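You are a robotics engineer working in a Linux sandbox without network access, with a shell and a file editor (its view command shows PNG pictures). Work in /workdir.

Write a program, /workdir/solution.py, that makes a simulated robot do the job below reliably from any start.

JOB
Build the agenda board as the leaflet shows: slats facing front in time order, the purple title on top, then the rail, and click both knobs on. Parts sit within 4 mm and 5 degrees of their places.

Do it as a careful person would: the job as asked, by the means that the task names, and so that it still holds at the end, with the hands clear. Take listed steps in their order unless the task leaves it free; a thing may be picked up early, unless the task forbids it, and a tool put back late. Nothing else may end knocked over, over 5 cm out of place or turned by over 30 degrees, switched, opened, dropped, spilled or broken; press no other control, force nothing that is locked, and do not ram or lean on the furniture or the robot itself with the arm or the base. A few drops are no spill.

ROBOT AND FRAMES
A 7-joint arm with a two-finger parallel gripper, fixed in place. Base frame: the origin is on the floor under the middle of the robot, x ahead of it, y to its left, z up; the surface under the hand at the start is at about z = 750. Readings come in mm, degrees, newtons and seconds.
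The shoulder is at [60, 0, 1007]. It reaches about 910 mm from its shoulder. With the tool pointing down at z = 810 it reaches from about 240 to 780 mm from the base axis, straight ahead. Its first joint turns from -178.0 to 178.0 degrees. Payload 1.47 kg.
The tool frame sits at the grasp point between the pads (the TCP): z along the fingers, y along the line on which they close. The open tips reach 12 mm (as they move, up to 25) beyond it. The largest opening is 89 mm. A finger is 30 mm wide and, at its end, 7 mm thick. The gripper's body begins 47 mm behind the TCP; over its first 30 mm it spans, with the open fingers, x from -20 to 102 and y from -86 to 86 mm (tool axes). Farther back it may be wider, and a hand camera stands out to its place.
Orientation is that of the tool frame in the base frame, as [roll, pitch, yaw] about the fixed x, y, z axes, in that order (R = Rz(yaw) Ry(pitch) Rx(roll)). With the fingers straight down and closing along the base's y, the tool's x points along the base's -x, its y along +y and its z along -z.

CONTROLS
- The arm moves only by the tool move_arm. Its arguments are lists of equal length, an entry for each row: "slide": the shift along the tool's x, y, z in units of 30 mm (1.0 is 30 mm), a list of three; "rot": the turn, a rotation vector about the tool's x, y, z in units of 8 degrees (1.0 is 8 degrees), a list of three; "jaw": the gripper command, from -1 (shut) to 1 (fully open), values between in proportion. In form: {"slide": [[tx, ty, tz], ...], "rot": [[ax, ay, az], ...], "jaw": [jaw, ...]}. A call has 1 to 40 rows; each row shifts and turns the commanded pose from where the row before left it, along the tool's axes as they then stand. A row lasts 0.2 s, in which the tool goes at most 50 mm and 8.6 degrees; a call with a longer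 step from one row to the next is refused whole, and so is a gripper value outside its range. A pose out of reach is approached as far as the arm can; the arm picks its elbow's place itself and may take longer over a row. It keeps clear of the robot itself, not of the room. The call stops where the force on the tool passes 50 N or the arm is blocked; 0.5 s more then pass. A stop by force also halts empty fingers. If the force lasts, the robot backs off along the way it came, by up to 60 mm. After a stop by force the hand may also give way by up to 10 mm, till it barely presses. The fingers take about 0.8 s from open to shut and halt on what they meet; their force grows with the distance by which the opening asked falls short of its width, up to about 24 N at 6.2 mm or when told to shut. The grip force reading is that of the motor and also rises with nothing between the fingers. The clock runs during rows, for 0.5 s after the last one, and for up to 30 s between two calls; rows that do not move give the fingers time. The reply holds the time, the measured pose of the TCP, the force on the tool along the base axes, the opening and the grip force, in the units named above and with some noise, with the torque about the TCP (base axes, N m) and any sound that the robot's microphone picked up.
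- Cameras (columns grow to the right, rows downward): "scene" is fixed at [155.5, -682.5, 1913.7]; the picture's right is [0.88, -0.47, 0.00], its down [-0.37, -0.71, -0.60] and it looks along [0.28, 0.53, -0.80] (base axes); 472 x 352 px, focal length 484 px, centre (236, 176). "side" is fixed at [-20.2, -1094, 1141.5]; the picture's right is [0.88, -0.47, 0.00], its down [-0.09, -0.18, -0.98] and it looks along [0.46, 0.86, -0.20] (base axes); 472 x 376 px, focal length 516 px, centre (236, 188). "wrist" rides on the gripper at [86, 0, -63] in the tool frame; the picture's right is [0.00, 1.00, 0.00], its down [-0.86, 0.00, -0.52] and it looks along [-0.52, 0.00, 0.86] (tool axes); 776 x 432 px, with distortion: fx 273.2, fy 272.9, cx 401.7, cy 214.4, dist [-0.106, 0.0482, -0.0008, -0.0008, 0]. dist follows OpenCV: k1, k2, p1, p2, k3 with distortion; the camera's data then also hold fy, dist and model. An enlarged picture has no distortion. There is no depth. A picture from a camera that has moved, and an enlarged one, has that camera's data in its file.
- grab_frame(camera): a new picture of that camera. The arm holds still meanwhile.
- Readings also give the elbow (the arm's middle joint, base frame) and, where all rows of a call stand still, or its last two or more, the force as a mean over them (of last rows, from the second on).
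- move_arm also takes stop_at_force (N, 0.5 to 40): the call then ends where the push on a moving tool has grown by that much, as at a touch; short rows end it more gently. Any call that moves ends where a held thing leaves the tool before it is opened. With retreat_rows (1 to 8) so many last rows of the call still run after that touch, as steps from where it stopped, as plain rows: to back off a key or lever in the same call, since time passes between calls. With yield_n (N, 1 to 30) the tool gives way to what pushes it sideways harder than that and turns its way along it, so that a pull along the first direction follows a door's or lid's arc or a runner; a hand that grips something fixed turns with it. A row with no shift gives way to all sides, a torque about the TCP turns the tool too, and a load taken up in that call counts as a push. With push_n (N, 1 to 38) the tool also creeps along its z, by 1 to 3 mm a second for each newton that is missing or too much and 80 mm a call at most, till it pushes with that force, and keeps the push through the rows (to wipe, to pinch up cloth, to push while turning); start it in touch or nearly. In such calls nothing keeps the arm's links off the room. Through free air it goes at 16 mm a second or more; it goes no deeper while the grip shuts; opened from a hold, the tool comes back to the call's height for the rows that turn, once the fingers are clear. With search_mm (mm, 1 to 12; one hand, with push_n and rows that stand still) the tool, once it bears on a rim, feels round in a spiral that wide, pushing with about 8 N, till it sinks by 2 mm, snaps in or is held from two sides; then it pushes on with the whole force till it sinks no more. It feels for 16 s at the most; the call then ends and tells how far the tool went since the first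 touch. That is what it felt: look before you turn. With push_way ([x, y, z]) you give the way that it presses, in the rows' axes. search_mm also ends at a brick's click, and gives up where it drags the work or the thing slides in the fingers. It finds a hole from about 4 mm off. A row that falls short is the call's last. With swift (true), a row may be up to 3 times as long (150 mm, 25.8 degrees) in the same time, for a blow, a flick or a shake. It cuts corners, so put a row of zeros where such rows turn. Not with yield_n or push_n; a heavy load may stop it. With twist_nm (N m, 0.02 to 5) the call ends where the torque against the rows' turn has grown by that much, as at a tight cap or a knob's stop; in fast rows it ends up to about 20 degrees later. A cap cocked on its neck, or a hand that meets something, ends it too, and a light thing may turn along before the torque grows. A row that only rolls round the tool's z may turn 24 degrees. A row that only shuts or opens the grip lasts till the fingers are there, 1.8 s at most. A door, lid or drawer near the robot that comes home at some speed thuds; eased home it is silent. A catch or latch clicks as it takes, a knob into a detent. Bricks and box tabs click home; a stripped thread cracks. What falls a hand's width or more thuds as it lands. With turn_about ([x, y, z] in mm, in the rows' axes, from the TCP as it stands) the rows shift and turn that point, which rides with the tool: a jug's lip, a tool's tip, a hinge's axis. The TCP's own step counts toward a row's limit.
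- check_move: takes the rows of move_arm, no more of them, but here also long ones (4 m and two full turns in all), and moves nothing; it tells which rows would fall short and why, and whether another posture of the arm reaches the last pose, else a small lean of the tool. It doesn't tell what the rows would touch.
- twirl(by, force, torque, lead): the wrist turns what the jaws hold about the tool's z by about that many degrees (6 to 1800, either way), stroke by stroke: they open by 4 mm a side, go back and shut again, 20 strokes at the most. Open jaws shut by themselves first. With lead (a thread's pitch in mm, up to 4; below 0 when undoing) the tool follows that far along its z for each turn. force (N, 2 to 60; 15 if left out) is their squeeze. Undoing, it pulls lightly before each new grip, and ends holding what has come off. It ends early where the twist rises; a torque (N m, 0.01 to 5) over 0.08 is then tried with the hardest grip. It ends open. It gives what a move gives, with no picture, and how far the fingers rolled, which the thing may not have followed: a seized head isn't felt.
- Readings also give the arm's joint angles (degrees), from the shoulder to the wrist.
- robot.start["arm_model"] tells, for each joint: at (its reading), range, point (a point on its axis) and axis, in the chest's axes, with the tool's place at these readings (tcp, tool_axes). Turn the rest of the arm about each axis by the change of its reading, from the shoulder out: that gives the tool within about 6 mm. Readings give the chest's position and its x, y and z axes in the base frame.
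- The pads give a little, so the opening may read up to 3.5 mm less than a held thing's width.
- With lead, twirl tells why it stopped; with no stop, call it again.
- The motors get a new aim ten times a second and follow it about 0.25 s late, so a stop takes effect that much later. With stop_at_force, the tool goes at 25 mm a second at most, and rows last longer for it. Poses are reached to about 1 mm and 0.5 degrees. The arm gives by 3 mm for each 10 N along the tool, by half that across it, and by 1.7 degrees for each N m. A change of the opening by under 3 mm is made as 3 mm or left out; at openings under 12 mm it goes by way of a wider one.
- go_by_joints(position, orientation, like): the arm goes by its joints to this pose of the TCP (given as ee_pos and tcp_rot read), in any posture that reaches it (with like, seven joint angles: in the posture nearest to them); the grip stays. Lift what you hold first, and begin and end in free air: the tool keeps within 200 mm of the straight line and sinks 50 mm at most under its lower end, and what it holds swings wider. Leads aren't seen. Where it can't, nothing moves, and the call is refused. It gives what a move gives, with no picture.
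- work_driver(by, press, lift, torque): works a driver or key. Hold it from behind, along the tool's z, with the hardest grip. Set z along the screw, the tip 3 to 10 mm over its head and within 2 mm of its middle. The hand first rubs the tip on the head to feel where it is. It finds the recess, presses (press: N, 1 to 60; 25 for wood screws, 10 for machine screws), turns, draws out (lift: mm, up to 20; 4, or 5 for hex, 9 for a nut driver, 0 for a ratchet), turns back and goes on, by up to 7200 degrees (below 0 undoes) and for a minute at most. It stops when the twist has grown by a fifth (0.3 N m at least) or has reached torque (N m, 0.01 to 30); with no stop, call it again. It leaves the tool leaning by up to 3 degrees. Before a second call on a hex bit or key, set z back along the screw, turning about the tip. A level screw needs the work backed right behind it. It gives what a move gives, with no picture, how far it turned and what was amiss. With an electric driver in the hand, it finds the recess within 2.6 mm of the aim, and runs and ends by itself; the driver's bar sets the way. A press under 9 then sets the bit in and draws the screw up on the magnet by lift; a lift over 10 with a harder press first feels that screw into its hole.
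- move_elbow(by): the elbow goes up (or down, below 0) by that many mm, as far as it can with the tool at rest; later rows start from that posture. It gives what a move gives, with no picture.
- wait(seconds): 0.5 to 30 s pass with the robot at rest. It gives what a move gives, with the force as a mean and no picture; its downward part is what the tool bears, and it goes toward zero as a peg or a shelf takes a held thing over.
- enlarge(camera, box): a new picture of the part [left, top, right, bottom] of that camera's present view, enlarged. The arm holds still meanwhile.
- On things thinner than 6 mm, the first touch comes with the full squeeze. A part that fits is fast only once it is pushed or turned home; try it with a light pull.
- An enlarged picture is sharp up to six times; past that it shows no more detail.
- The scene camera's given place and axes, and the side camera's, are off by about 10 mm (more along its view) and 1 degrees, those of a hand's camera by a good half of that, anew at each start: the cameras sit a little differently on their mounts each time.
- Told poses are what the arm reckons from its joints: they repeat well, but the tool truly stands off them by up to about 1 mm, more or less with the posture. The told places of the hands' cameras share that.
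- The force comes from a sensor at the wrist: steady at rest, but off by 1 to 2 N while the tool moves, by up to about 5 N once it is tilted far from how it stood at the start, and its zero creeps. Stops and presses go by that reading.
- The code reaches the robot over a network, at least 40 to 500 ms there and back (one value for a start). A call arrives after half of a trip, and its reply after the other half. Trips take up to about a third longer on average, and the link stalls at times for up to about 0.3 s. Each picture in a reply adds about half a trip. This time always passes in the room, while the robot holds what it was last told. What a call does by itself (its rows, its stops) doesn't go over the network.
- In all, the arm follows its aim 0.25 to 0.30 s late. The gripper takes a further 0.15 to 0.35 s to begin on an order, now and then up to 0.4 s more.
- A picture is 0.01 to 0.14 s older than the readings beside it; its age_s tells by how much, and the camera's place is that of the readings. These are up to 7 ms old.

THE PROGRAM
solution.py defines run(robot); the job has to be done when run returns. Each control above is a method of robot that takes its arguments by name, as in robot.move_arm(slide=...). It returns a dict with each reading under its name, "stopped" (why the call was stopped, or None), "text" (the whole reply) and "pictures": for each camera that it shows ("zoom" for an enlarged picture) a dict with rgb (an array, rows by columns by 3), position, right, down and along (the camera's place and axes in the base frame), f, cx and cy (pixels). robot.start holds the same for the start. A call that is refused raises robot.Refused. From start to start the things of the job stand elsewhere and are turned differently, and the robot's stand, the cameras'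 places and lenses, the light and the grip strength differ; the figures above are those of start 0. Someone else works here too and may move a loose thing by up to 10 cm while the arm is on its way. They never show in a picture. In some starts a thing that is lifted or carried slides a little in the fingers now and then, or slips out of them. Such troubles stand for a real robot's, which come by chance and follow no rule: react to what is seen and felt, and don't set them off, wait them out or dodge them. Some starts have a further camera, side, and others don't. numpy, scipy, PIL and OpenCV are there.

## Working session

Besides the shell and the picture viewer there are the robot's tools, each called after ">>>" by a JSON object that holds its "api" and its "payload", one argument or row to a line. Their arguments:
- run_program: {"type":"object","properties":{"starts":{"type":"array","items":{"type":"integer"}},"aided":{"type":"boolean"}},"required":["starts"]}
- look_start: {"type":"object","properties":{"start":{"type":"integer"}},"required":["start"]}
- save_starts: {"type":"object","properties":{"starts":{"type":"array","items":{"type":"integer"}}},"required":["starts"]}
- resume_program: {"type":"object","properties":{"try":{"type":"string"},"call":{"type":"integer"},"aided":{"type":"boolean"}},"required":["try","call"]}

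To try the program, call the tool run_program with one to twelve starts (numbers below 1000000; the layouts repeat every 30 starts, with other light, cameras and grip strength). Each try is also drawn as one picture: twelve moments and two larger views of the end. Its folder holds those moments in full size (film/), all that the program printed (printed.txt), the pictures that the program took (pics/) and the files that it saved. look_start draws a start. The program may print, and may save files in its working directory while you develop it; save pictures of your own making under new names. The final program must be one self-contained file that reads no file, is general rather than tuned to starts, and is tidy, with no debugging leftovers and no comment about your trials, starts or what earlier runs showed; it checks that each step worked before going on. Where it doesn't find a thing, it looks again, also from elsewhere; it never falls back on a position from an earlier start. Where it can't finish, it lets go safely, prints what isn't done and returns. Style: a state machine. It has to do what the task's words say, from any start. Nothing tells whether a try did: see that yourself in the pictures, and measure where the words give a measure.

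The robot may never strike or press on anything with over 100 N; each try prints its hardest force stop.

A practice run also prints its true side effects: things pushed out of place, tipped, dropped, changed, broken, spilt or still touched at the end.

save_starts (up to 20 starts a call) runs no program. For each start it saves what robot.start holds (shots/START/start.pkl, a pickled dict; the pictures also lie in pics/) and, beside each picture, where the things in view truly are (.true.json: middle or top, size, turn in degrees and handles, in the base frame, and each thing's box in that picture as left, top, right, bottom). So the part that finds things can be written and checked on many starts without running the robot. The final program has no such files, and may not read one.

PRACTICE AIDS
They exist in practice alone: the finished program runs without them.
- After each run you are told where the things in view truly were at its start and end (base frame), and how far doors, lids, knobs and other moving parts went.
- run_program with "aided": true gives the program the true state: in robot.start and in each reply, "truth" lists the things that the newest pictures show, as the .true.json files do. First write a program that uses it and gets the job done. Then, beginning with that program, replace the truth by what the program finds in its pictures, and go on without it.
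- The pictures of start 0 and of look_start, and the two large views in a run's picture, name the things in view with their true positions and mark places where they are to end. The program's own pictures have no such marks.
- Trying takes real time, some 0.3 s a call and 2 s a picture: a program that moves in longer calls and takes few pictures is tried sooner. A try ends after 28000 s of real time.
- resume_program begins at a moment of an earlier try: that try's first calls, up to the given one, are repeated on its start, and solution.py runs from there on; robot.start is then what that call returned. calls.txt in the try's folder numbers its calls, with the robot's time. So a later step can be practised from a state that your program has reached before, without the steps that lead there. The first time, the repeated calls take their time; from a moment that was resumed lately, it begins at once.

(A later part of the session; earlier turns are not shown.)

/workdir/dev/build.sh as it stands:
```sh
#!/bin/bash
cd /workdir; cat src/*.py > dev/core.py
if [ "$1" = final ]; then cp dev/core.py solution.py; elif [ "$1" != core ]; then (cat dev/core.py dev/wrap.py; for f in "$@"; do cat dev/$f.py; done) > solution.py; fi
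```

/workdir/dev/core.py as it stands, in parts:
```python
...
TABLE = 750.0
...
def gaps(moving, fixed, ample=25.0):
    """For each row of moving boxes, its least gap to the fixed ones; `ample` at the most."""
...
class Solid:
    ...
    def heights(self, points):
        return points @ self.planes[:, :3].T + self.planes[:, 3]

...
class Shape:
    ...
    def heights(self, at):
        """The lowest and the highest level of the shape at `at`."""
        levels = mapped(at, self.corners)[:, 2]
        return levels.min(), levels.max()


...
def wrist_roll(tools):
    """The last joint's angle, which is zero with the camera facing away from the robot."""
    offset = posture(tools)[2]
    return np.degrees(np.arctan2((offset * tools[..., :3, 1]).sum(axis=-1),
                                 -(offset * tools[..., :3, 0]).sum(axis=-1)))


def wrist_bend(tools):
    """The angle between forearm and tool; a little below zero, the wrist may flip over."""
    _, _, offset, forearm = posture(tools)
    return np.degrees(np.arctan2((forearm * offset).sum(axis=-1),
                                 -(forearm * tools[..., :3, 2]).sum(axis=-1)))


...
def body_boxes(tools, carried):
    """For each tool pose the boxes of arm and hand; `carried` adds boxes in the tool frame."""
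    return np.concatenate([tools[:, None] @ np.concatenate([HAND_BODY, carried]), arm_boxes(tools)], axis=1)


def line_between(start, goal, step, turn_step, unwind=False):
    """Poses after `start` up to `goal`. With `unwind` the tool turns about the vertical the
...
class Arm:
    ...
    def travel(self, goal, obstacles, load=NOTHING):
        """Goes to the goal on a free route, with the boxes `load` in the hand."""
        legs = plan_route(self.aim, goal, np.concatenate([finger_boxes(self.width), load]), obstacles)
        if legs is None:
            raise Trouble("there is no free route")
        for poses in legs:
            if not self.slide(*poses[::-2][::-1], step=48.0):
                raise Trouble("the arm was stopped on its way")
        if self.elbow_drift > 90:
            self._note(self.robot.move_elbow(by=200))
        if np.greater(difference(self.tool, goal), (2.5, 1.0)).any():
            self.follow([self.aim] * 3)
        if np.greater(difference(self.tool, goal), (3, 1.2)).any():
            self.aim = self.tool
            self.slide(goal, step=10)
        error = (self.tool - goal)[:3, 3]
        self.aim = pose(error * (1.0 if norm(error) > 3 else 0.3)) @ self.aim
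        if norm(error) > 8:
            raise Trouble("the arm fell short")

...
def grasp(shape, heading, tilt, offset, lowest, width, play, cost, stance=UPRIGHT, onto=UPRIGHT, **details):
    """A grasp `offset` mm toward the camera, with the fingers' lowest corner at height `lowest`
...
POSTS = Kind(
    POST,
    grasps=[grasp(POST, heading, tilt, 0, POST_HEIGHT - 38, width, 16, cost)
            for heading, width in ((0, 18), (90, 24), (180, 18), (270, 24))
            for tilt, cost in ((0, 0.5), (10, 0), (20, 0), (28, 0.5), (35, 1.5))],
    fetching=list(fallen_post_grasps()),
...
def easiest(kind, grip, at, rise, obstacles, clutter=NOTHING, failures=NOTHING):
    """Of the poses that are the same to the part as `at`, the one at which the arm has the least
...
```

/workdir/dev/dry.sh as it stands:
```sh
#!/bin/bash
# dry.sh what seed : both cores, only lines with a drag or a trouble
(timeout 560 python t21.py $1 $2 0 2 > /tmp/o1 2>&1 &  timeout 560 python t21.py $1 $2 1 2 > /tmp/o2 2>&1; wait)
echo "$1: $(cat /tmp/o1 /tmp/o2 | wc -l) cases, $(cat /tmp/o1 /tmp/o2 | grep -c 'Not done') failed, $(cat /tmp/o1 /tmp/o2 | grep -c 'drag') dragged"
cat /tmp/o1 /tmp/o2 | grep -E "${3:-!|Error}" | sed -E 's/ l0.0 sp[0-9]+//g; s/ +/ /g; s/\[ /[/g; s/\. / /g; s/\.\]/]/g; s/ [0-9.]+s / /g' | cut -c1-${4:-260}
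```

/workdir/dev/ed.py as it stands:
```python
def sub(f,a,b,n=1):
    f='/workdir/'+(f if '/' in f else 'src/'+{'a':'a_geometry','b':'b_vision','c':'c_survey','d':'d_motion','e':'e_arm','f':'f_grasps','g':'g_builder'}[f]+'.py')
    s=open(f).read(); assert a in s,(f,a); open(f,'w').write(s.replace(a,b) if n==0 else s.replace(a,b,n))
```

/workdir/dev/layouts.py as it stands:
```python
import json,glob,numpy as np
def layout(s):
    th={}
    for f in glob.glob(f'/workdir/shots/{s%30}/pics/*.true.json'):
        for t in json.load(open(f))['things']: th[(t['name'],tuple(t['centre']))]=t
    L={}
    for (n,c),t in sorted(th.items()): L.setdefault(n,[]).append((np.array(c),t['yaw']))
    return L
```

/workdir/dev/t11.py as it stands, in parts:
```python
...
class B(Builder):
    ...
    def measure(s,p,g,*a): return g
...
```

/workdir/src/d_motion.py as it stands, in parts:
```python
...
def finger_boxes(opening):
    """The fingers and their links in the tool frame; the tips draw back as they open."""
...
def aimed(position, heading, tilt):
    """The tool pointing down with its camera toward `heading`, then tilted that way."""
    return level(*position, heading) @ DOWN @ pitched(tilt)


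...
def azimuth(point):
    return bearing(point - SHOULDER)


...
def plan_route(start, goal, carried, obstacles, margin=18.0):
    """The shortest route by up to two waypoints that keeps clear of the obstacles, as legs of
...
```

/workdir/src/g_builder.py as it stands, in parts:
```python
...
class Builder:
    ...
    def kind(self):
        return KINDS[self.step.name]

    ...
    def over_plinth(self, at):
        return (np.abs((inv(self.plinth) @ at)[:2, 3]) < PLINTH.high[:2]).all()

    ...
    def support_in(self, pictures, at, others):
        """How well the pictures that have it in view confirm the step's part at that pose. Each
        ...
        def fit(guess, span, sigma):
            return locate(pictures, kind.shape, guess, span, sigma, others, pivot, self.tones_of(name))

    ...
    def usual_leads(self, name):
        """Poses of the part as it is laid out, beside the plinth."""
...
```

```bash
cd /workdir/dev; cat > e1.py <<'EOF'
from ed import sub
sub('g','''            return self.measure(picture, lead, kind.doubt, (0, 180) if kind is POSTS else (0,))
''','''            at = self.measure(picture, lead, kind.doubt, (0, 180) if kind is POSTS else (0,))
            return None if at is None or self.over_plinth(at) else at
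''')
sub('g','''                support, room = self.support_in(pictures, at, others), gaps((at @ shape.boxes)[None], self.neighbours)
                if support > least and min(room[0], shape.heights(at)[0] - TABLE + 1) > -3:
''','''                support = self.support_in(pictures, at, others)
                room = min(*gaps((at @ shape.boxes)[None], self.neighbours), shape.heights(at)[0] - TABLE + 1)
                if support > least and room > -3:
''')
sub('g','''            rival = max(fit(expected, (forward, 1.2, sink, 0, tip, 0), (forward / 2, 1, 8, 0.2, tip / 2, 0.3)),
                        fit(arm.tool @ inv(self.move.grasp.frame), *snug), key=lambda result: result[1])
''','''            slack = (forward, 1.2, sink, 0, tip, 0), (forward / 2, 1, 8, 0.2, tip / 2, 0.3)
            rival = max(fit(expected, *slack), fit(arm.tool @ inv(self.move.grasp.frame), *snug),
                        key=lambda result: result[1])
''')
sub('g','''            self.leads[name], self.loose[name] = known + self.loose[name] + strays + self.usual_leads(name), []
''','''            self.leads[name] = known + self.loose[name] + strays + self.usual_leads(name)
            self.loose[name] = []
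''')
sub('g','''                place, strained = easiest(kind, replace(held_by, stance=place), place, kind.lift + 15, obstacles)
''','''                grip = replace(held_by, stance=place)
                place, strained = easiest(kind, grip, place, kind.lift + 15, obstacles)
''')
EOF
python3 e1.py; ./build.sh core; awk 'length > 110 {print FILENAME": "FNR": "length}' ../src/*.py; (timeout 570 python3 t11.py $(seq 0 14) > /tmp/a1 2>&1 & timeout 570 python3 t11.py $(seq 15 29) > /tmp/a2 2>&1; wait); cat /tmp/a1 /tmp/a2 | sed -E 's/eye\[[^]]*\] f-?[0-9.]+//g' | cut -c1-200
```

```text
0 4s  green(t20 o8 l-8 sp72) orange(t25 o18 l8 sp46) 
1 4s  orange(t20 o8 l-8 sp61) 
2 6s  teal*(t8 o0 l0 sp54) @[ 420. -320.  750.]z1 0.9s 
3 7s  blue*(t8 o0 l0 sp74) @[380.  40. 750.]z1 1.2s 
4 4s  red(t16 o2 l-8 sp93) 
5 5s  teal(t20 o8 l8 sp16) 
6 5s   
7 4s  
8 12s  teal*(t30 o0 l0 sp51) @[ 540. -360.  750.]z1 0.8s yellow*(t20 o8 l0 sp80) red*(t20 o8 l0 sp53) 
9 3s   
10 5s  teal*(t20 o8 l4 sp59) @[ 380. -120.  750.]z1 0.8s 
11 3s  
12 5s  
13 4s  red(t16 o2 l-8 sp21) 
14 7s   teal*(t8 o0 l8 sp11) @[ 380. -120.  750.]z1 0.7s 
15 4s  
16 4s  teal(t20 o8 l8 sp16) 
17 4s  teal(t20 o8 l16 sp1) red(t20 o8 l8 sp0) 
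18 8s  teal*(t8 o0 l4 sp17) @[ 620. -360.  750.]z1 1.1s yellow(t20 o8 l8 sp7) red*(t8 o0 l0 sp29) 
19 4s  
20 8s  teal*(t20 o8 l0 sp40) @[380.  40. 750.]z1 1.2s yellow(t20 o8 l8 sp15) red*(t20 o8 l0 sp68) @[380.  40. 750.]z1 1.3s 
21 3s  teal(t20 o8 l8 sp63) 
22 4s  teal(t20 o8 l-4 sp3) 
23 4s  
24 4s   
25 4s  teal(t20 o8 l8 sp20) 
26 4s  
27 4s  
28 4s  
29 5s   
```

```bash
cd /workdir/dev; ./dry.sh slat 101; cat t21.py | head -60
```

```text
slat: 30 cases, 0 failed, 1 dragged
# dry run: a stray part in a random place and stance
from t11 import *
near=int(sys.argv[2])>=100; what=sys.argv[1]; rng=np.random.default_rng(int(sys.argv[2]))
class S(B):
    def survey(s):
        if s.surveys:
            n=s.step.name; s.leads[n][:0]=[s.left_at[n]] if n in s.left_at else []; return State.FIND if s.leads[n] else State.FINISH
        B.survey(s); s.surveys=1
        k={'post':int(rng.integers(0,2)),'slat':int(rng.integers(2,9)),'rail':9,'knob':10}[what.split('_')[0]]
        for st in s.steps[:k]: st.done=True; s.leads[st.name].pop(0)
        s.steps=s.steps[:k+1] if what[:4]!='post' else s.steps[:2]
        name=s.step.name; src=s.leads[name].pop(0)
        stance={'post':lambda:UPRIGHT,'post_l':lambda:LYING_POSTS[rng.integers(4)],'slat':lambda:FLAT_SLATS[rng.integers(2)],'slat_u':lambda:UPENDED_SLAT,'slat_s':lambda:UPRIGHT,
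                'rail':lambda:UPRIGHT,'knob':lambda:LYING_KNOB,'knob_c':lambda:TIPPED_KNOB,'knob_d':lambda:UPENDED_KNOB,'knob_u':lambda:UPRIGHT}[what]()
        for _ in range(500):
            f=rng.random(); p=f*src[:2,3]+(1-f)*s.plinth[:2,3]+rng.normal(0,25,2)
            at=level(*p,TABLE,rng.random()*360)@stance
            if near: at=s.plinth@level(*rng.uniform(-1,1,2)*(170,110),0,rng.normal(0,25)+180*rng.integers(2))@stance
            if s.plan_view.clearance(mapped(at,s.kind.shape.points)).min()>0 and gaps((at@s.kind.shape.boxes)[None],s.things())[0]>2: break
        s.leads[name].insert(0,at); s.astray.add(name); s.notes.append(f'{name} at {at[:2,3]} {bearing(s.kind.shape.centre(at)[:3,0]):.0f} plinth {s.plinth[:2,3]} {bearing(s.plinth[:3,0]):.0f}')
        return State.FIND
for n in range(int(sys.argv[3]),30,int(sys.argv[4])):
    t=time.time(); r=Fake(n); b=S(r); r.b=b; b.L=layout(n); b.notes=[]; b.state=''; B.cur=b; b.run()
    print(n,f'{time.time()-t:.0f}s',*dict.fromkeys(b.notes),f'worst {r.worst:.0f} {r.where}' if r.worst<-2 else '',flush=True)
```

```bash
cd /workdir/dev; ./dry.sh slat 1; ./dry.sh slat 102; ./dry.sh knob 101
```

```text
slat: 30 cases, 0 failed, 3 dragged
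21 orange at [628 208] -14 plinth [677 113] 165 eye[195 -71 385] f-0.04 eye[132 -87 385] f-0.08 orange*(t90 o30) @[674 101 958]z0 orange*(t40 o0 l0 sp86) !PICK: there is no free route orange*(t30 o40 l0 sp65) orange*(t30 o0 l4 sp41) drag [-116 -31] t25 orange*
slat: 30 cases, 0 failed, 1 dragged
18 orange at [666 137] -10 plinth [616 261] -12 eye[172 -81 385] f-0.06 eye[195 -71 385] f-0.04 orange*(t90 o30) @[614 249 958]z0 orange*(t40 o0 l0 sp42) !PICK: there is no free route orange*(t40 o0 l4 sp43) @[620 -360 750]z1 
knob: 30 cases, 0 failed, 5 dragged
```

```bash
cd /workdir/dev; ./dry.sh post_l 1; ./dry.sh rail 1; ./dry.sh knob_d 1
```

```text
post_l: 34 cases, 2 failed, 6 dragged
2 post at [533 340] -39 plinth [621 288] -177 nodrag !DRAG: the post or its place is out of reach !Not done: post 
27 post at [722 57] -108 plinth [555 60] -8 post*(t90 o17) @[540 -360 750]z1 !SET_DOWN: there is no free route @[540 -360 750]z1 !Not done: post 
rail: 30 cases, 0 failed, 8 dragged
knob_d: 30 cases, 0 failed, 0 dragged
```

```bash
cd /workdir/dev; cat > t63.py <<'EOF'
import core, sys, numpy as np
from core import *
np.set_printoptions(precision=0,suppress=True,linewidth=200)
_r=core.plan_route
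def pr(start,goal,carried,obst,**k):
    r=_r(start,goal,carried,obst,**k)
    if r is None:
        e=np.array([start,goal])
        print('NOROUTE',start[:3,3],start[:3,2]*100,goal[:3,3],goal[:3,2]*100,'bend',wrist_bend(e),'roll',wrist_roll(e),'gaps',gaps(body_boxes(e,carried),obst))
        wb,wr=core.wrist_bend,core.wrist_roll
        core.wrist_bend=lambda t:wb(t)*0+50
        r2=_r(start,goal,carried,obst,**k); core.wrist_bend=wb
        print(' without bend rule:',None if r2 is None else [(l[-1][:3,3],wb(l).min().round()) for l in r2])
        L=line_between(start,goal,20,4,unwind=True); print(wb(L)); print(wr(L))
    return r
core.plan_route=pr
exec(open('t21.py').read())
EOF
(timeout 500 python3 t63.py slat 1 1 2 | grep -A3 -E "NOROUTE" > /tmp/a1 & timeout 500 python3 t63.py post_l 1 1 2 | grep -A3 NOROUTE | head -12 > /tmp/a2; wait); cat /tmp/a1 /tmp/a2 | cut -c1-330
```

```text
NOROUTE [ 599.   -3. 1039.] [ 47.  -0. -88.] [663. 172. 958.] [ 42. -91.  -0.] bend [ 36. 102.] roll [-0. 38.] gaps [25. 13.]
 without bend rule: None
[ 37.  38.  40.  41.  43.  45.  47.  50.  52.  54.  57.  59.  62.  64.  67.  69.  72.  74.  77.  79.  82.  84.  86.  89.  91.  93.  95.  98. 100. 102.]
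[ 4.  8. 12. 15. 18. 21. 24. 26. 28. 30. 32. 33. 34. 36. 37. 37. 38. 39. 39. 40. 40. 40. 40. 40. 40. 40. 40. 39. 39. 38.]
NOROUTE [ 599.   -3. 1039.] [ 47.  -0. -88.] [632. 186. 958.] [ 26. -97.  -0.] bend [ 36. 113.] roll [-0. 35.] gaps [25. 18.]
 without bend rule: None
[ 37.  39.  40.  43.  45.  48.  50.  53.  56.  60.  63.  66.  69.  72.  75.  79.  82.  85.  88.  91.  94.  97.  99. 102. 105. 108. 110. 113.]
[ 5. 10. 14. 19. 22. 25. 28. 31. 33. 35. 37. 38. 39. 40. 41. 41. 42. 42. 42. 42. 42. 41. 41. 40. 39. 38. 37. 35.]
NOROUTE [691. -38. 816.] [  -0.    0. -100.] [ 525. -369.  904.] [87. 50. -0.] bend [55. 92.] roll [ 105. -142.] gaps [ 5. 24.]
 without bend rule: [(array([ 682., -205., 1036.]), np.float64(57.0)), (array([ 525., -369., 1014.]), np.float64(-5.0)), (array([ 525., -369.,  904.]), np.float64(92.0))]
[56. 56. 56. 56. 55. 55. 54. 53. 52. 51. 49. 48. 46. 44. 42. 41. 38. 36. 34. 32. 30. 27. 25. 23. 20. 18. 16. 14. 12. 10.  9.  8.  8.  9. 11. 14. 17. 20. 23. 27. 31. 35. 39. 43. 46. 50. 54. 58. 61.
 65. 68. 72. 75. 79. 82. 85. 89. 92.]
--
NOROUTE [691. -38. 816.] [  -0.    0. -100.] [ 525. -369.  904.] [87. 50. -0.] bend [55. 92.] roll [ 105. -142.] gaps [ 5. 24.]
 without bend rule: [(array([ 682., -205., 1036.]), np.float64(57.0)), (array([ 525., -369., 1014.]), np.float64(-5.0)), (array([ 525., -369.,  904.]), np.float64(92.0))]
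[56. 56. 56. 56. 55. 55. 54. 53. 52. 51. 49. 48. 46. 44. 42. 41. 38. 36. 34. 32. 30. 27. 25. 23. 20. 18. 16. 14. 12. 10.  9.  8.  8.  9. 11. 14. 17. 20. 23. 27. 31. 35. 39. 43. 46. 50. 54. 58. 61.
 65. 68. 72. 75. 79. 82. 85. 89. 92.]
--
NOROUTE [691. -38. 816.] [  -0.    0. -100.] [ 525. -369.  904.] [87. 50. -0.] bend [55. 92.] roll [ 105. -142.] gaps [ 5. 24.]
 without bend rule: [(array([ 682., -205., 1036.]), np.float64(57.0)), (array([ 525., -369., 1014.]), np.float64(-5.0)), (array([ 525., -369.,  904.]), np.float64(92.0))]/workdir/dev/core.py:920: UserWarning: Gimbal lock detected. Setting third angle to zero since it is not possible to uniquely determine all angles.
  reply = self.robot.move_arm(slide=(steps[:, :3, 3] / 30).tolist(),
```

```bash
cd /workdir/dev; cat > e1.py <<'EOF'
from ed import sub
s=open('/workdir/src/d_motion.py').read()
s+='''

def plan_detour(start, goal, carried, obstacles):
    """A route by way of a high place at which the tool points down; None if there is none."""
    place = np.array([480.0, goal[1, 3] / 2, 1150.0])
    via = aimed(place, azimuth(place) - wrist_roll(goal), 0)
    there, onward = plan_route(start, via, carried, obstacles), plan_route(via, goal, carried, obstacles)
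    return there and onward and there + onward
'''
open('/workdir/src/d_motion.py','w').write(s)
sub('e','''        legs = plan_route(self.aim, goal, np.concatenate([finger_boxes(self.width), load]), obstacles)
''','''        task = self.aim, goal, np.concatenate([finger_boxes(self.width), load]), obstacles
        legs = plan_route(*task) or plan_detour(*task)
''')
EOF
python3 e1.py; ./build.sh core; ./dry.sh post_l 1; ./dry.sh slat 1; ./dry.sh slat 102
```

```text
post_l: 34 cases, 1 failed, 6 dragged
2 post at [533 340] -39 plinth [621 288] -177 nodrag !DRAG: the post or its place is out of reach !Not done: post 
slat: 30 cases, 0 failed, 2 dragged
slat: 30 cases, 0 failed, 1 dragged
18 orange at [666 137] -10 plinth [616 261] -12 eye[172 -81 385] f-0.06 eye[195 -71 385] f-0.04 orange*(t90 o30) @[614 249 958]z0 orange*(t40 o0 l0 sp42) !PICK: there is no free route orange*(t40 o0 l4 sp43) @[620 -360 750]z1 
```

```bash
cd /workdir; dev/build.sh; rm -rf tmp/src_042; cp -r src tmp/src_042; df -h /workdir | tail -1
```

```text
/dev/vda        252G   28G   54G  35% /
```

>>> {"api": "run_program", "payload": {
  "starts": [141,150,151,152,153,154,155,156,157,158,159,160]
}}

```text
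start 141: the program ran to its end; ended at 821 s after 420 calls; force stops 0; side effects: none; picture: runs/042_start141/film.png
truly, at the start (base frame, mm): agenda plinth middle [677.0, 113.0, 768.0], turned 165.0 degrees; grooved post middle [709.0, -90.0, 864.0], turned -111.0 degrees; grooved post middle [688.0, -146.0, 864.0], turned 69.0 degrees; blue slat middle [589.0, 363.0, 768.0], turned -96.0 degrees; teal slat middle [690.0, 352.0, 768.0], turned -96.0 degrees; green slat middle [521.0, 371.0, 768.0], turned -96.0 degrees; yellow slat middle [623.0, 359.0, 768.0], turned -96.0 degrees; orange slat middle [488.0, 374.0, 768.0], turned -96.0 degrees; red slat middle [657.0, 356.0, 768.0], turned -96.0 degrees; purple slat middle [555.0, 367.0, 768.0], turned -96.0 degrees; top rail middle [533.0, -108.0, 768.0], turned -120.0 degrees; black knob middle [797.0, -216.0, 763.0], turned -35.0 degrees; black knob middle [724.0, -296.0, 763.0], turned 26.0 degrees; slat rack middle [589.0, 363.0, 757.0], turned -96.0 degrees; rail rest middle [533.0, -108.0, 757.0], turned -120.0 degrees
truly, at the end (base frame, mm): agenda plinth middle [677.0, 113.0, 768.0], turned 165.0 degrees; grooved post middle [780.0, 86.0, 866.0], turned 165.0 degrees; grooved post middle [575.0, 140.0, 866.0], turned -15.0 degrees; blue slat middle [678.0, 113.0, 798.0], turned 165.0 degrees; teal slat middle [678.0, 112.0, 822.0], turned 165.0 degrees; green slat middle [677.0, 113.0, 846.0], turned 165.0 degrees; yellow slat middle [678.0, 113.0, 870.0], turned 165.0 degrees; orange slat middle [678.0, 113.0, 894.0], turned 165.0 degrees; red slat middle [678.0, 113.0, 918.0], turned 165.0 degrees; purple slat middle [678.0, 113.0, 942.0], turned 165.0 degrees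; top rail middle [677.0, 114.0, 959.0], turned 165.0 degrees; black knob middle [784.0, 85.0, 976.0], turned -20.0 degrees; black knob middle [571.0, 141.0, 976.0], turned 48.0 degrees; slat rack middle [591.0, 363.0, 757.0], turned -96.0 degrees; rail rest middle [533.0, -108.0, 757.0], turned -120.0 degrees
CARRY: the arm was stopped on its way
SET_DOWN: the arm was stopped on its way
The agenda board is built.

start 150: the program ran to its end; ended at 555 s after 318 calls; force stops 0; side effects: none; picture: runs/042_start150/film.png
truly, at the start (base frame, mm): agenda plinth middle [499.0, 106.0, 768.0], turned 172.0 degrees; grooved post middle [617.0, -56.0, 864.0], turned -113.0 degrees; grooved post middle [593.0, -112.0, 864.0], turned 67.0 degrees; blue slat middle [540.0, 317.0, 768.0], turned -81.0 degrees; teal slat middle [641.0, 332.0, 768.0], turned -81.0 degrees; green slat middle [473.0, 307.0, 768.0], turned -81.0 degrees; yellow slat middle [574.0, 322.0, 768.0], turned -81.0 degrees; orange slat middle [439.0, 302.0, 768.0], turned -81.0 degrees; red slat middle [607.0, 327.0, 768.0], turned -81.0 degrees; purple slat middle [506.0, 312.0, 768.0], turned -81.0 degrees; top rail middle [523.0, -277.0, 768.0], turned -62.0 degrees; black knob middle [746.0, -294.0, 763.0], turned 177.0 degrees; black knob middle [702.0, -355.0, 763.0], turned -126.0 degrees; slat rack middle [540.0, 317.0, 757.0], turned -81.0 degrees; post block middle [605.0, -84.0, 768.0], turned -113.0 degrees
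truly, at the end (base frame, mm): agenda plinth middle [499.0, 106.0, 768.0], turned 172.0 degrees; grooved post middle [604.0, 92.0, 866.0], turned 172.0 degrees; grooved post middle [394.0, 120.0, 866.0], turned -8.0 degrees; blue slat middle [500.0, 106.0, 798.0], turned 172.0 degrees; teal slat middle [500.0, 106.0, 822.0], turned 172.0 degrees; green slat middle [499.0, 106.0, 846.0], turned 172.0 degrees; yellow slat middle [499.0, 106.0, 870.0], turned 172.0 degrees; orange slat middle [499.0, 106.0, 894.0], turned 172.0 degrees; red slat middle [500.0, 106.0, 918.0], turned 172.0 degrees; purple slat middle [500.0, 106.0, 942.0], turned 172.0 degrees; top rail middle [498.0, 106.0, 959.0], turned -8.0 degrees; black knob middle [390.0, 120.0, 976.0], turned -161.0 degrees; black knob middle [608.0, 91.0, 976.0], turned -104.0 degrees; slat rack middle [538.0, 316.0, 757.0], turned -82.0 degrees
The agenda board is built.

start 151: the program ran to its end; ended at 818 s after 432 calls; force stops 0; side effects: none; picture: runs/042_start151/film.png
truly, at the start (base frame, mm): agenda plinth middle [528.0, 186.0, 768.0], turned 175.0 degrees; grooved post middle [723.0, -6.0, 864.0], turned -123.0 degrees; grooved post middle [690.0, -56.0, 864.0], turned 57.0 degrees; blue slat middle [534.0, 413.0, 768.0], turned -58.0 degrees; teal slat middle [620.0, 467.0, 768.0], turned -58.0 degrees; green slat middle [477.0, 377.0, 768.0], turned -58.0 degrees; yellow slat middle [563.0, 431.0, 768.0], turned -58.0 degrees; orange slat middle [448.0, 359.0, 768.0], turned -58.0 degrees; red slat middle [592.0, 449.0, 768.0], turned -58.0 degrees; purple slat middle [505.0, 395.0, 768.0], turned -58.0 degrees; top rail middle [495.0, -158.0, 768.0],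 turned -108.0 degrees; black knob middle [593.0, -48.0, 763.0], turned 88.0 degrees; black knob middle [777.0, -173.0, 763.0], turned 104.0 degrees
truly, at the end (base frame, mm): agenda plinth middle [528.0, 186.0, 768.0], turned 175.0 degrees; grooved post middle [634.0, 177.0, 866.0], turned 175.0 degrees; grooved post middle [423.0, 195.0, 866.0], turned -5.0 degrees; blue slat middle [528.0, 186.0, 798.0], turned 175.0 degrees; teal slat middle [529.0, 186.0, 822.0], turned 175.0 degrees; green slat middle [528.0, 186.0, 846.0], turned 175.0 degrees; yellow slat middle [529.0, 186.0, 870.0], turned 175.0 degrees; orange slat middle [529.0, 186.0, 894.0], turned 175.0 degrees; red slat middle [529.0, 186.0, 918.0], turned 175.0 degrees; purple slat middle [529.0, 186.0, 942.0], turned 175.0 degrees; top rail middle [528.0, 186.0, 959.0], turned -5.0 degrees; black knob middle [638.0, 176.0, 976.0], turned 83.0 degrees; black knob middle [419.0, 195.0, 976.0], turned 115.0 degrees; slat rack middle [535.0, 413.0, 757.0], turned -58.0 degrees
INSERT: the rail was stopped above its place
INSERT: the rail was stopped above its place
The agenda board is built.

start 152: the program ran to its end; ended at 572 s after 345 calls; force stops 0; side effects: none; picture: runs/042_start152/film.png
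truly, at the start (base frame, mm): agenda plinth middle [621.0, 288.0, 768.0], turned -177.0 degrees; grooved post middle [661.0, 163.0, 864.0], turned -54.0 degrees; grooved post middle [696.0, 115.0, 864.0], turned 126.0 degrees; blue slat middle [473.0, 511.0, 768.0], turned -113.0 degrees; teal slat middle [566.0, 471.0, 768.0], turned -113.0 degrees; green slat middle [410.0, 538.0, 768.0], turned -113.0 degrees; yellow slat middle [504.0, 497.0, 768.0], turned -113.0 degrees; orange slat middle [379.0, 551.0, 768.0], turned -113.0 degrees; red slat middle [535.0, 484.0, 768.0], turned -113.0 degrees; purple slat middle [441.0, 524.0, 768.0], turned -113.0 degrees; top rail middle [576.0, 19.0, 768.0], turned -90.0 degrees; black knob middle [682.0, 9.0, 763.0], turned 89.0 degrees; black knob middle [735.0, -103.0, 763.0], turned -110.0 degrees; rail rest middle [576.0, 19.0, 757.0], turned -90.0 degrees; red plug middle [598.0, -185.0, 756.0], turned -90.0 degrees; short grey lead middle [520.0, -320.0, 753.0]
truly, at the end (base frame, mm): agenda plinth middle [621.0, 288.0, 768.0], turned -177.0 degrees; grooved post middle [515.0, 282.0, 866.0], turned 3.0 degrees; grooved post middle [726.0, 295.0, 866.0], turned -177.0 degrees; blue slat middle [620.0, 288.0, 798.0], turned -177.0 degrees; teal slat middle [620.0, 288.0, 822.0], turned -177.0 degrees; green slat middle [621.0, 289.0, 846.0], turned -177.0 degrees; yellow slat middle [621.0, 289.0, 870.0], turned -177.0 degrees; orange slat middle [621.0, 288.0, 894.0], turned -177.0 degrees; red slat middle [621.0, 288.0, 918.0], turned -177.0 degrees; purple slat middle [621.0, 288.0, 942.0], turned -177.0 degrees; top rail middle [620.0, 289.0, 959.0], turned -177.0 degrees; black knob middle [511.0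, 282.0, 976.0], turned 92.0 degrees; black knob middle [730.0, 295.0, 976.0], turned -32.0 degrees; slat rack middle [473.0, 510.0, 757.0], turned -113.0 degrees; post block middle [679.0, 139.0, 768.0], turned -54.0 degrees; rail rest middle [576.0, 19.0, 757.0], turned -90.0 degrees
The agenda board is built.

start 153: the program ran to its end; ended at 682 s after 352 calls; force stops 0; side effects: none; picture: runs/042_start153/film.png
truly, at the start (base frame, mm): agenda plinth middle [555.0, 265.0, 768.0], turned -22.0 degrees; grooved post middle [687.0, 45.0, 864.0], turned -94.0 degrees; grooved post middle [683.0, -15.0, 864.0], turned 86.0 degrees; blue slat middle [496.0, 510.0, 768.0], turned -104.0 degrees; teal slat middle [595.0, 486.0, 768.0], turned -104.0 degrees; green slat middle [430.0, 526.0, 768.0], turned -104.0 degrees; yellow slat middle [529.0, 502.0, 768.0], turned -104.0 degrees; orange slat middle [397.0, 534.0, 768.0], turned -104.0 degrees; red slat middle [562.0, 494.0, 768.0], turned -104.0 degrees; purple slat middle [463.0, 518.0, 768.0], turned -104.0 degrees; top rail middle [534.0, -62.0, 768.0], turned -115.0 degrees; black knob middle [705.0, -117.0, 763.0], turned -83.0 degrees; black knob middle [786.0, -171.0, 763.0], turned 67.0 degrees; rail rest middle [534.0, -62.0, 757.0], turned -115.0 degrees; post block middle [685.0, 15.0, 768.0], turned -94.0 degrees
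truly, at the end (base frame, mm): agenda plinth middle [555.0, 265.0, 768.0], turned -22.0 degrees; grooved post middle [653.0, 225.0, 866.0], turned 158.0 degrees; grooved post middle [456.0, 305.0, 866.0], turned -22.0 degrees; blue slat middle [556.0, 265.0, 798.0], turned -22.0 degrees; teal slat middle [555.0, 266.0, 822.0], turned -22.0 degrees; green slat middle [556.0, 265.0, 846.0], turned -22.0 degrees; yellow slat middle [555.0, 265.0, 870.0], turned -22.0 degrees; orange slat middle [555.0, 265.0, 894.0], turned -22.0 degrees; red slat middle [555.0, 265.0, 918.0], turned -22.0 degrees; purple slat middle [555.0, 265.0, 942.0], turned -22.0 degrees; top rail middle [555.0, 266.0, 959.0], turned 158.0 degrees; black knob middle [657.0, 224.0, 976.0], turned -90.0 degrees; black knob middle [452.0, 307.0, 976.0], turned 60.0 degrees; rail rest middle [534.0, -62.0, 757.0], turned -115.0 degrees; slat rack middle [498.0, 510.0, 757.0], turned -104.0 degrees; post block middle [685.0, 15.0, 768.0], turned -94.0 degrees
FIND: the knob was not found
The agenda board is built.

start 154: the program ran to its end; ended at 1237 s after 558 calls; force stops 0; side effects: none; picture: runs/042_start154/film.png
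truly, at the start (base frame, mm): agenda plinth middle [586.0, 166.0, 768.0], turned 171.0 degrees; grooved post middle [696.0, -10.0, 864.0], turned -86.0 degrees; grooved post middle [700.0, -70.0, 864.0], turned 94.0 degrees; blue slat middle [492.0, 364.0, 768.0], turned -94.0 degrees; teal slat middle [594.0, 357.0, 768.0], turned -94.0 degrees; green slat middle [425.0, 368.0, 768.0], turned -94.0 degrees; yellow slat middle [526.0, 361.0, 768.0], turned -94.0 degrees; orange slat middle [391.0, 370.0, 768.0], turned -94.0 degrees; red slat middle [560.0, 359.0, 768.0], turned -94.0 degrees; purple slat middle [458.0, 366.0, 768.0], turned -94.0 degrees; top rail middle [558.0, -119.0, 768.0], turned -59.0 degrees; black knob middle [762.0, -184.0, 763.0], turned 96.0 degrees; black knob middle [768.0, -293.0, 763.0], turned 69.0 degrees; slat rack middle [492.0, 364.0, 757.0], turned -94.0 degrees
truly, at the end (base frame, mm): agenda plinth middle [586.0, 166.0, 768.0], turned 171.0 degrees; grooved post middle [481.0, 182.0, 866.0], turned -9.0 degrees; grooved post middle [691.0, 150.0, 866.0], turned 171.0 degrees; blue slat middle [586.0, 166.0, 798.0], turned 171.0 degrees; teal slat middle [587.0, 166.0, 822.0], turned 171.0 degrees; green slat middle [587.0, 166.0, 846.0], turned 171.0 degrees; yellow slat middle [587.0, 166.0, 870.0], turned 171.0 degrees; orange slat middle [587.0, 166.0, 894.0], turned 171.0 degrees; red slat middle [587.0, 166.0, 918.0], turned 171.0 degrees; purple slat middle [587.0, 166.0, 942.0], turned 171.0 degrees; top rail middle [586.0, 167.0, 959.0], turned -9.0 degrees; black knob middle [695.0, 149.0, 976.0], turned 87.0 degrees; black knob middle [864.0, -310.0, 763.0], turned 68.0 degrees; red plug middle [598.0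, -385.0, 756.0], turned -90.0 degrees; control unit middle [720.0, -438.0, 789.0], turned -90.0 degrees; grey plug middle [598.0, -475.0, 756.0], turned -90.0 degrees
PICK: the knob is no longer there
FIND: the knob was not found
FIND: the knob was not found
FIND: the knob was not found
DRAG: the knob or its place is out of reach
FIND: the knob was not found
FIND: the knob was not found
FIND: the knob was not found
DRAG: the knob or its place is out of reach
DRAG: the knob or its place is out of reach
FIND: the knob was not found
FIND: the knob was not found
FIND: the knob was not found
Not done: knob

start 155: the program ran to its end; ended at 744 s after 359 calls; force stops 0; side effects: none; picture: runs/042_start155/film.png
truly, at the start (base frame, mm): agenda plinth middle [483.0, 118.0, 768.0], turned 134.0 degrees; grooved post middle [683.0, -11.0, 864.0], turned -55.0 degrees; grooved post middle [717.0, -60.0, 864.0], turned 125.0 degrees; blue slat middle [618.0, 388.0, 768.0], turned -90.0 degrees; teal slat middle [720.0, 388.0, 768.0], turned -90.0 degrees; green slat middle [550.0, 388.0, 768.0], turned -90.0 degrees; yellow slat middle [652.0, 388.0, 768.0], turned -90.0 degrees; orange slat middle [516.0, 388.0, 768.0], turned -90.0 degrees; red slat middle [686.0, 388.0, 768.0], turned -90.0 degrees; purple slat middle [584.0, 388.0, 768.0], turned -90.0 degrees; top rail middle [524.0, -187.0, 768.0], turned -113.0 degrees; black knob middle [775.0, -135.0, 763.0], turned -8.0 degrees; black knob middle [708.0, -222.0, 763.0], turned 102.0 degrees; rail rest middle [524.0, -187.0, 757.0], turned -113.0 degrees; post block middle [700.0, -36.0, 768.0], turned -55.0 degrees
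truly, at the end (base frame, mm): agenda plinth middle [483.0, 118.0, 768.0], turned 134.0 degrees; grooved post middle [410.0, 195.0, 866.0], turned -46.0 degrees; grooved post middle [556.0, 41.0, 866.0], turned 134.0 degrees; blue slat middle [483.0, 118.0, 798.0], turned 134.0 degrees; teal slat middle [483.0, 118.0, 822.0], turned 134.0 degrees; green slat middle [483.0, 118.0, 846.0], turned 133.0 degrees; yellow slat middle [484.0, 118.0, 870.0], turned 134.0 degrees; orange slat middle [484.0, 118.0, 894.0], turned 134.0 degrees; red slat middle [482.0, 119.0, 918.0], turned 133.0 degrees; purple slat middle [483.0, 118.0, 942.0], turned 133.0 degrees; top rail middle [483.0, 118.0, 959.0], turned 134.0 degrees; black knob middle [407.0, 198.0, 976.0], turned -39.0 degrees; black knob middle [559.0, 38.0, 976.0], turned 71.0 degrees; slat rack middle [619.0, 388.0, 757.0], turned -90.0 degrees
FIND: the knob was not found
The agenda board is built.

start 156: the program ran to its end; ended at 666 s after 341 calls; force stops 0; side effects: none; picture: runs/042_start156/film.png
truly, at the start (base frame, mm): agenda plinth middle [566.0, 149.0, 768.0], turned 59.0 degrees; grooved post middle [789.0, 5.0, 864.0], turned -107.0 degrees; grooved post middle [772.0, -52.0, 864.0], turned 73.0 degrees; blue slat middle [524.0, 438.0, 768.0], turned -83.0 degrees; teal slat middle [625.0, 451.0, 768.0], turned -83.0 degrees; green slat middle [457.0, 429.0, 768.0], turned -83.0 degrees; yellow slat middle [558.0, 443.0, 768.0], turned -83.0 degrees; orange slat middle [423.0, 425.0, 768.0], turned -83.0 degrees; red slat middle [592.0, 447.0, 768.0], turned -83.0 degrees; purple slat middle [490.0, 434.0, 768.0], turned -83.0 degrees; top rail middle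 [576.0, -159.0, 768.0], turned -104.0 degrees; black knob middle [678.0, -219.0, 763.0], turned 54.0 degrees; black knob middle [674.0, -269.0, 763.0], turned 119.0 degrees; rail rest middle [576.0, -159.0, 757.0], turned -104.0 degrees; red plug middle [598.0, -385.0, 756.0], turned -90.0 degrees; grey plug middle [598.0, -475.0, 756.0], turned -90.0 degrees
truly, at the end (base frame, mm): agenda plinth middle [566.0, 149.0, 768.0], turned 59.0 degrees; grooved post middle [621.0, 239.0, 866.0], turned -121.0 degrees; grooved post middle [510.0, 58.0, 866.0], turned 59.0 degrees; blue slat middle [566.0, 149.0, 798.0], turned 59.0 degrees; teal slat middle [566.0, 149.0, 822.0], turned 59.0 degrees; green slat middle [566.0, 149.0, 846.0], turned 59.0 degrees; yellow slat middle [566.0, 149.0, 870.0], turned 59.0 degrees; orange slat middle [566.0, 149.0, 894.0], turned 59.0 degrees; red slat middle [566.0, 149.0, 918.0], turned 59.0 degrees; purple slat middle [566.0, 149.0, 942.0], turned 59.0 degrees; top rail middle [564.0, 149.0, 959.0], turned 59.0 degrees; black knob middle [623.0, 243.0, 976.0], turned -172.0 degrees; black knob middle [508.0, 55.0, 976.0], turned -152.0 degrees; rail rest middle [576.0, -159.0, 757.0], turned -104.0 degrees; post block middle [781.0, -23.0, 768.0], turned -107.0 degrees
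The agenda board is built.

start 157: the program ran to its end; ended at 556 s after 326 calls; force stops 0; side effects: none; picture: runs/042_start157/film.png
truly, at the start (base frame, mm): agenda plinth middle [616.0, 170.0, 768.0], turned -7.0 degrees; grooved post middle [626.0, 22.0, 864.0], turned -78.0 degrees; grooved post middle [638.0, -37.0, 864.0], turned 102.0 degrees; blue slat middle [571.0, 426.0, 768.0], turned -90.0 degrees; teal slat middle [673.0, 426.0, 768.0], turned -90.0 degrees; green slat middle [503.0, 426.0, 768.0], turned -90.0 degrees; yellow slat middle [605.0, 426.0, 768.0], turned -90.0 degrees; orange slat middle [469.0, 426.0, 768.0], turned -90.0 degrees; red slat middle [639.0, 426.0, 768.0], turned -90.0 degrees; purple slat middle [537.0, 426.0, 768.0], turned -90.0 degrees; top rail middle [464.0, -169.0, 768.0], turned -63.0 degrees; black knob middle [570.0, -209.0, 763.0], turned 99.0 degrees; black knob middle [738.0, -196.0, 763.0], turned 74.0 degrees
truly, at the end (base frame, mm): agenda plinth middle [616.0, 170.0, 768.0], turned -7.0 degrees; grooved post middle [510.0, 182.0, 866.0], turned -6.0 degrees; grooved post middle [721.0, 157.0, 866.0], turned 173.0 degrees; blue slat middle [615.0, 170.0, 798.0], turned -7.0 degrees; teal slat middle [616.0, 170.0, 822.0], turned -7.0 degrees; green slat middle [616.0, 170.0, 846.0], turned -7.0 degrees; yellow slat middle [616.0, 170.0, 870.0], turned -7.0 degrees; orange slat middle [616.0, 170.0, 894.0], turned -7.0 degrees; red slat middle [616.0, 170.0, 918.0], turned -7.0 degrees; purple slat middle [616.0, 170.0, 942.0], turned -7.0 degrees; top rail middle [615.0, 169.0, 959.0], turned -7.0 degrees; black knob middle [506.0, 182.0, 976.0], turned 107.0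 degrees; black knob middle [725.0, 157.0, 976.0], turned 82.0 degrees; post block middle [632.0, -7.0, 768.0], turned -78.0 degrees; rail rest middle [464.0, -169.0, 757.0], turned -63.0 degrees
The agenda board is built.

start 158: the program ran to its end; ended at 729 s after 411 calls; force stops 0; side effects: none; picture: runs/042_start158/film.png
truly, at the start (base frame, mm): agenda plinth middle [520.0, 138.0, 768.0], turned 18.0 degrees; grooved post middle [660.0, -36.0, 864.0], turned -74.0 degrees; grooved post middle [676.0, -94.0, 864.0], turned 106.0 degrees; blue slat middle [538.0, 456.0, 768.0], turned -92.0 degrees; teal slat middle [640.0, 452.0, 768.0], turned -92.0 degrees; green slat middle [470.0, 458.0, 768.0], turned -92.0 degrees; yellow slat middle [572.0, 455.0, 768.0], turned -92.0 degrees; orange slat middle [436.0, 459.0, 768.0], turned -92.0 degrees; red slat middle [606.0, 453.0, 768.0], turned -92.0 degrees; purple slat middle [504.0, 457.0, 768.0], turned -92.0 degrees; top rail middle [504.0, -145.0, 768.0], turned -105.0 degrees; black knob middle [629.0, -161.0, 763.0], turned 114.0 degrees; black knob middle [685.0, -230.0, 763.0], turned -168.0 degrees; slat rack middle [538.0, 456.0, 757.0], turned -92.0 degrees
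truly, at the end (base frame, mm): agenda plinth middle [520.0, 138.0, 768.0], turned 18.0 degrees; grooved post middle [419.0, 106.0, 866.0], turned 17.0 degrees; grooved post middle [621.0, 170.0, 866.0], turned -163.0 degrees; blue slat middle [520.0, 138.0, 798.0], turned 18.0 degrees; teal slat middle [520.0, 138.0, 822.0], turned 18.0 degrees; green slat middle [521.0, 138.0, 846.0], turned 17.0 degrees; yellow slat middle [521.0, 138.0, 870.0], turned 18.0 degrees; orange slat middle [520.0, 138.0, 894.0], turned 17.0 degrees; red slat middle [521.0, 138.0, 918.0], turned 18.0 degrees; purple slat middle [520.0, 138.0, 942.0], turned 17.0 degrees; top rail middle [519.0, 138.0, 959.0], turned 17.0 degrees; black knob middle [415.0, 105.0, 976.0], turned 141.0 degrees; black knob middle [625.0, 171.0, 976.0], turned -106.0 degrees; rail rest middle [504.0, -145.0, 757.0], turned -105.0 degrees; post block middle [668.0, -65.0, 768.0], turned -74.0 degrees
FIND: the orange was not found
PICK: the knob is no longer there
FIND: the knob was not found
The agenda board is built.

start 159: the program ran to its end; ended at 614 s after 327 calls; force stops 0; side effects: none; picture: runs/042_start159/film.png
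truly, at the start (base frame, mm): agenda plinth middle [423.0, 35.0, 768.0], turned -161.0 degrees; grooved post middle [632.0, 4.0, 864.0], turned -61.0 degrees; grooved post middle [661.0, -49.0, 864.0], turned 119.0 degrees; blue slat middle [557.0, 377.0, 768.0], turned -78.0 degrees; teal slat middle [657.0, 398.0, 768.0], turned -78.0 degrees; green slat middle [491.0, 364.0, 768.0], turned -78.0 degrees; yellow slat middle [591.0, 384.0, 768.0], turned -78.0 degrees; orange slat middle [458.0, 357.0, 768.0], turned -78.0 degrees; red slat middle [624.0, 391.0, 768.0], turned -78.0 degrees; purple slat middle [524.0, 371.0, 768.0], turned -78.0 degrees; top rail middle [548.0, -265.0, 768.0], turned -91.0 degrees; black knob middle [695.0, -249.0, 763.0], turned 80.0 degrees; black knob middle [765.0, -204.0, 763.0], turned 102.0 degrees; slat rack middle [557.0, 377.0, 757.0], turned -78.0 degrees
truly, at the end (base frame, mm): agenda plinth middle [423.0, 35.0, 768.0], turned -161.0 degrees; grooved post middle [323.0, 0.0, 866.0], turned 19.0 degrees; grooved post middle [523.0, 70.0, 866.0], turned -161.0 degrees; blue slat middle [423.0, 35.0, 798.0], turned -161.0 degrees; teal slat middle [424.0, 35.0, 822.0], turned -161.0 degrees; green slat middle [424.0, 35.0, 846.0], turned -161.0 degrees; yellow slat middle [424.0, 35.0, 870.0], turned -161.0 degrees; orange slat middle [423.0, 35.0, 894.0], turned -161.0 degrees; red slat middle [424.0, 35.0, 918.0], turned -161.0 degrees; purple slat middle [424.0, 35.0, 942.0], turned -161.0 degrees; top rail middle [422.0, 34.0, 959.0], turned 19.0 degrees; black knob middle [527.0, 71.0, 976.0], turned 115.0 degrees; black knob middle [319.0, -1.0, 976.0], turned -179.0 degrees
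CHECK: the rail doesn't show in its place
The agenda board is built.

start 160: the program ran to its end; ended at 762 s after 429 calls; force stops 0; side effects: none; picture: runs/042_start160/film.png
truly, at the start (base frame, mm): agenda plinth middle [567.0, 171.0, 768.0], turned 3.0 degrees; grooved post middle [778.0, -58.0, 864.0], turned -114.0 degrees; grooved post middle [753.0, -113.0, 864.0], turned 66.0 degrees; blue slat middle [571.0, 354.0, 768.0], turned -91.0 degrees; teal slat middle [673.0, 353.0, 768.0], turned -91.0 degrees; green slat middle [503.0, 355.0, 768.0], turned -91.0 degrees; yellow slat middle [605.0, 354.0, 768.0], turned -91.0 degrees; orange slat middle [469.0, 356.0, 768.0], turned -91.0 degrees; red slat middle [639.0, 353.0, 768.0], turned -91.0 degrees; purple slat middle [537.0, 355.0, 768.0], turned -91.0 degrees; top rail middle [559.0, -197.0, 768.0], turned -86.0 degrees; black knob middle [725.0, -221.0, 763.0], turned 114.0 degrees; black knob middle [642.0, -305.0, 763.0], turned 113.0 degrees; rail rest middle [559.0, -197.0, 757.0], turned -86.0 degrees
truly, at the end (base frame, mm): agenda plinth middle [567.0, 171.0, 768.0], turned 3.0 degrees; grooved post middle [461.0, 167.0, 866.0], turned 3.0 degrees; grooved post middle [673.0, 176.0, 866.0], turned -177.0 degrees; blue slat middle [566.0, 172.0, 798.0], turned 2.0 degrees; teal slat middle [568.0, 171.0, 822.0], turned 2.0 degrees; green slat middle [568.0, 171.0, 846.0], turned 2.0 degrees; yellow slat middle [567.0, 171.0, 870.0], turned 3.0 degrees; orange slat middle [568.0, 171.0, 894.0], turned 3.0 degrees; red slat middle [568.0, 171.0, 918.0], turned 2.0 degrees; purple slat middle [568.0, 171.0, 942.0], turned 3.0 degrees; top rail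 middle [566.0, 171.0, 959.0], turned 2.0 degrees; black knob middle [677.0, 176.0, 976.0], turned 20.0 degrees; black knob middle [457.0, 167.0, 976.0], turned 146.0 degrees; rail rest middle [559.0, -197.0, 757.0], turned -86.0 degrees; slat rack middle [572.0, 355.0, 757.0], turned -91.0 degrees
INSERT: the purple stopped short of its place
INSERT: the purple stopped short of its place
INSERT: the purple stopped short of its place
CARRY: the arm was stopped on its way
The agenda board is built.
```

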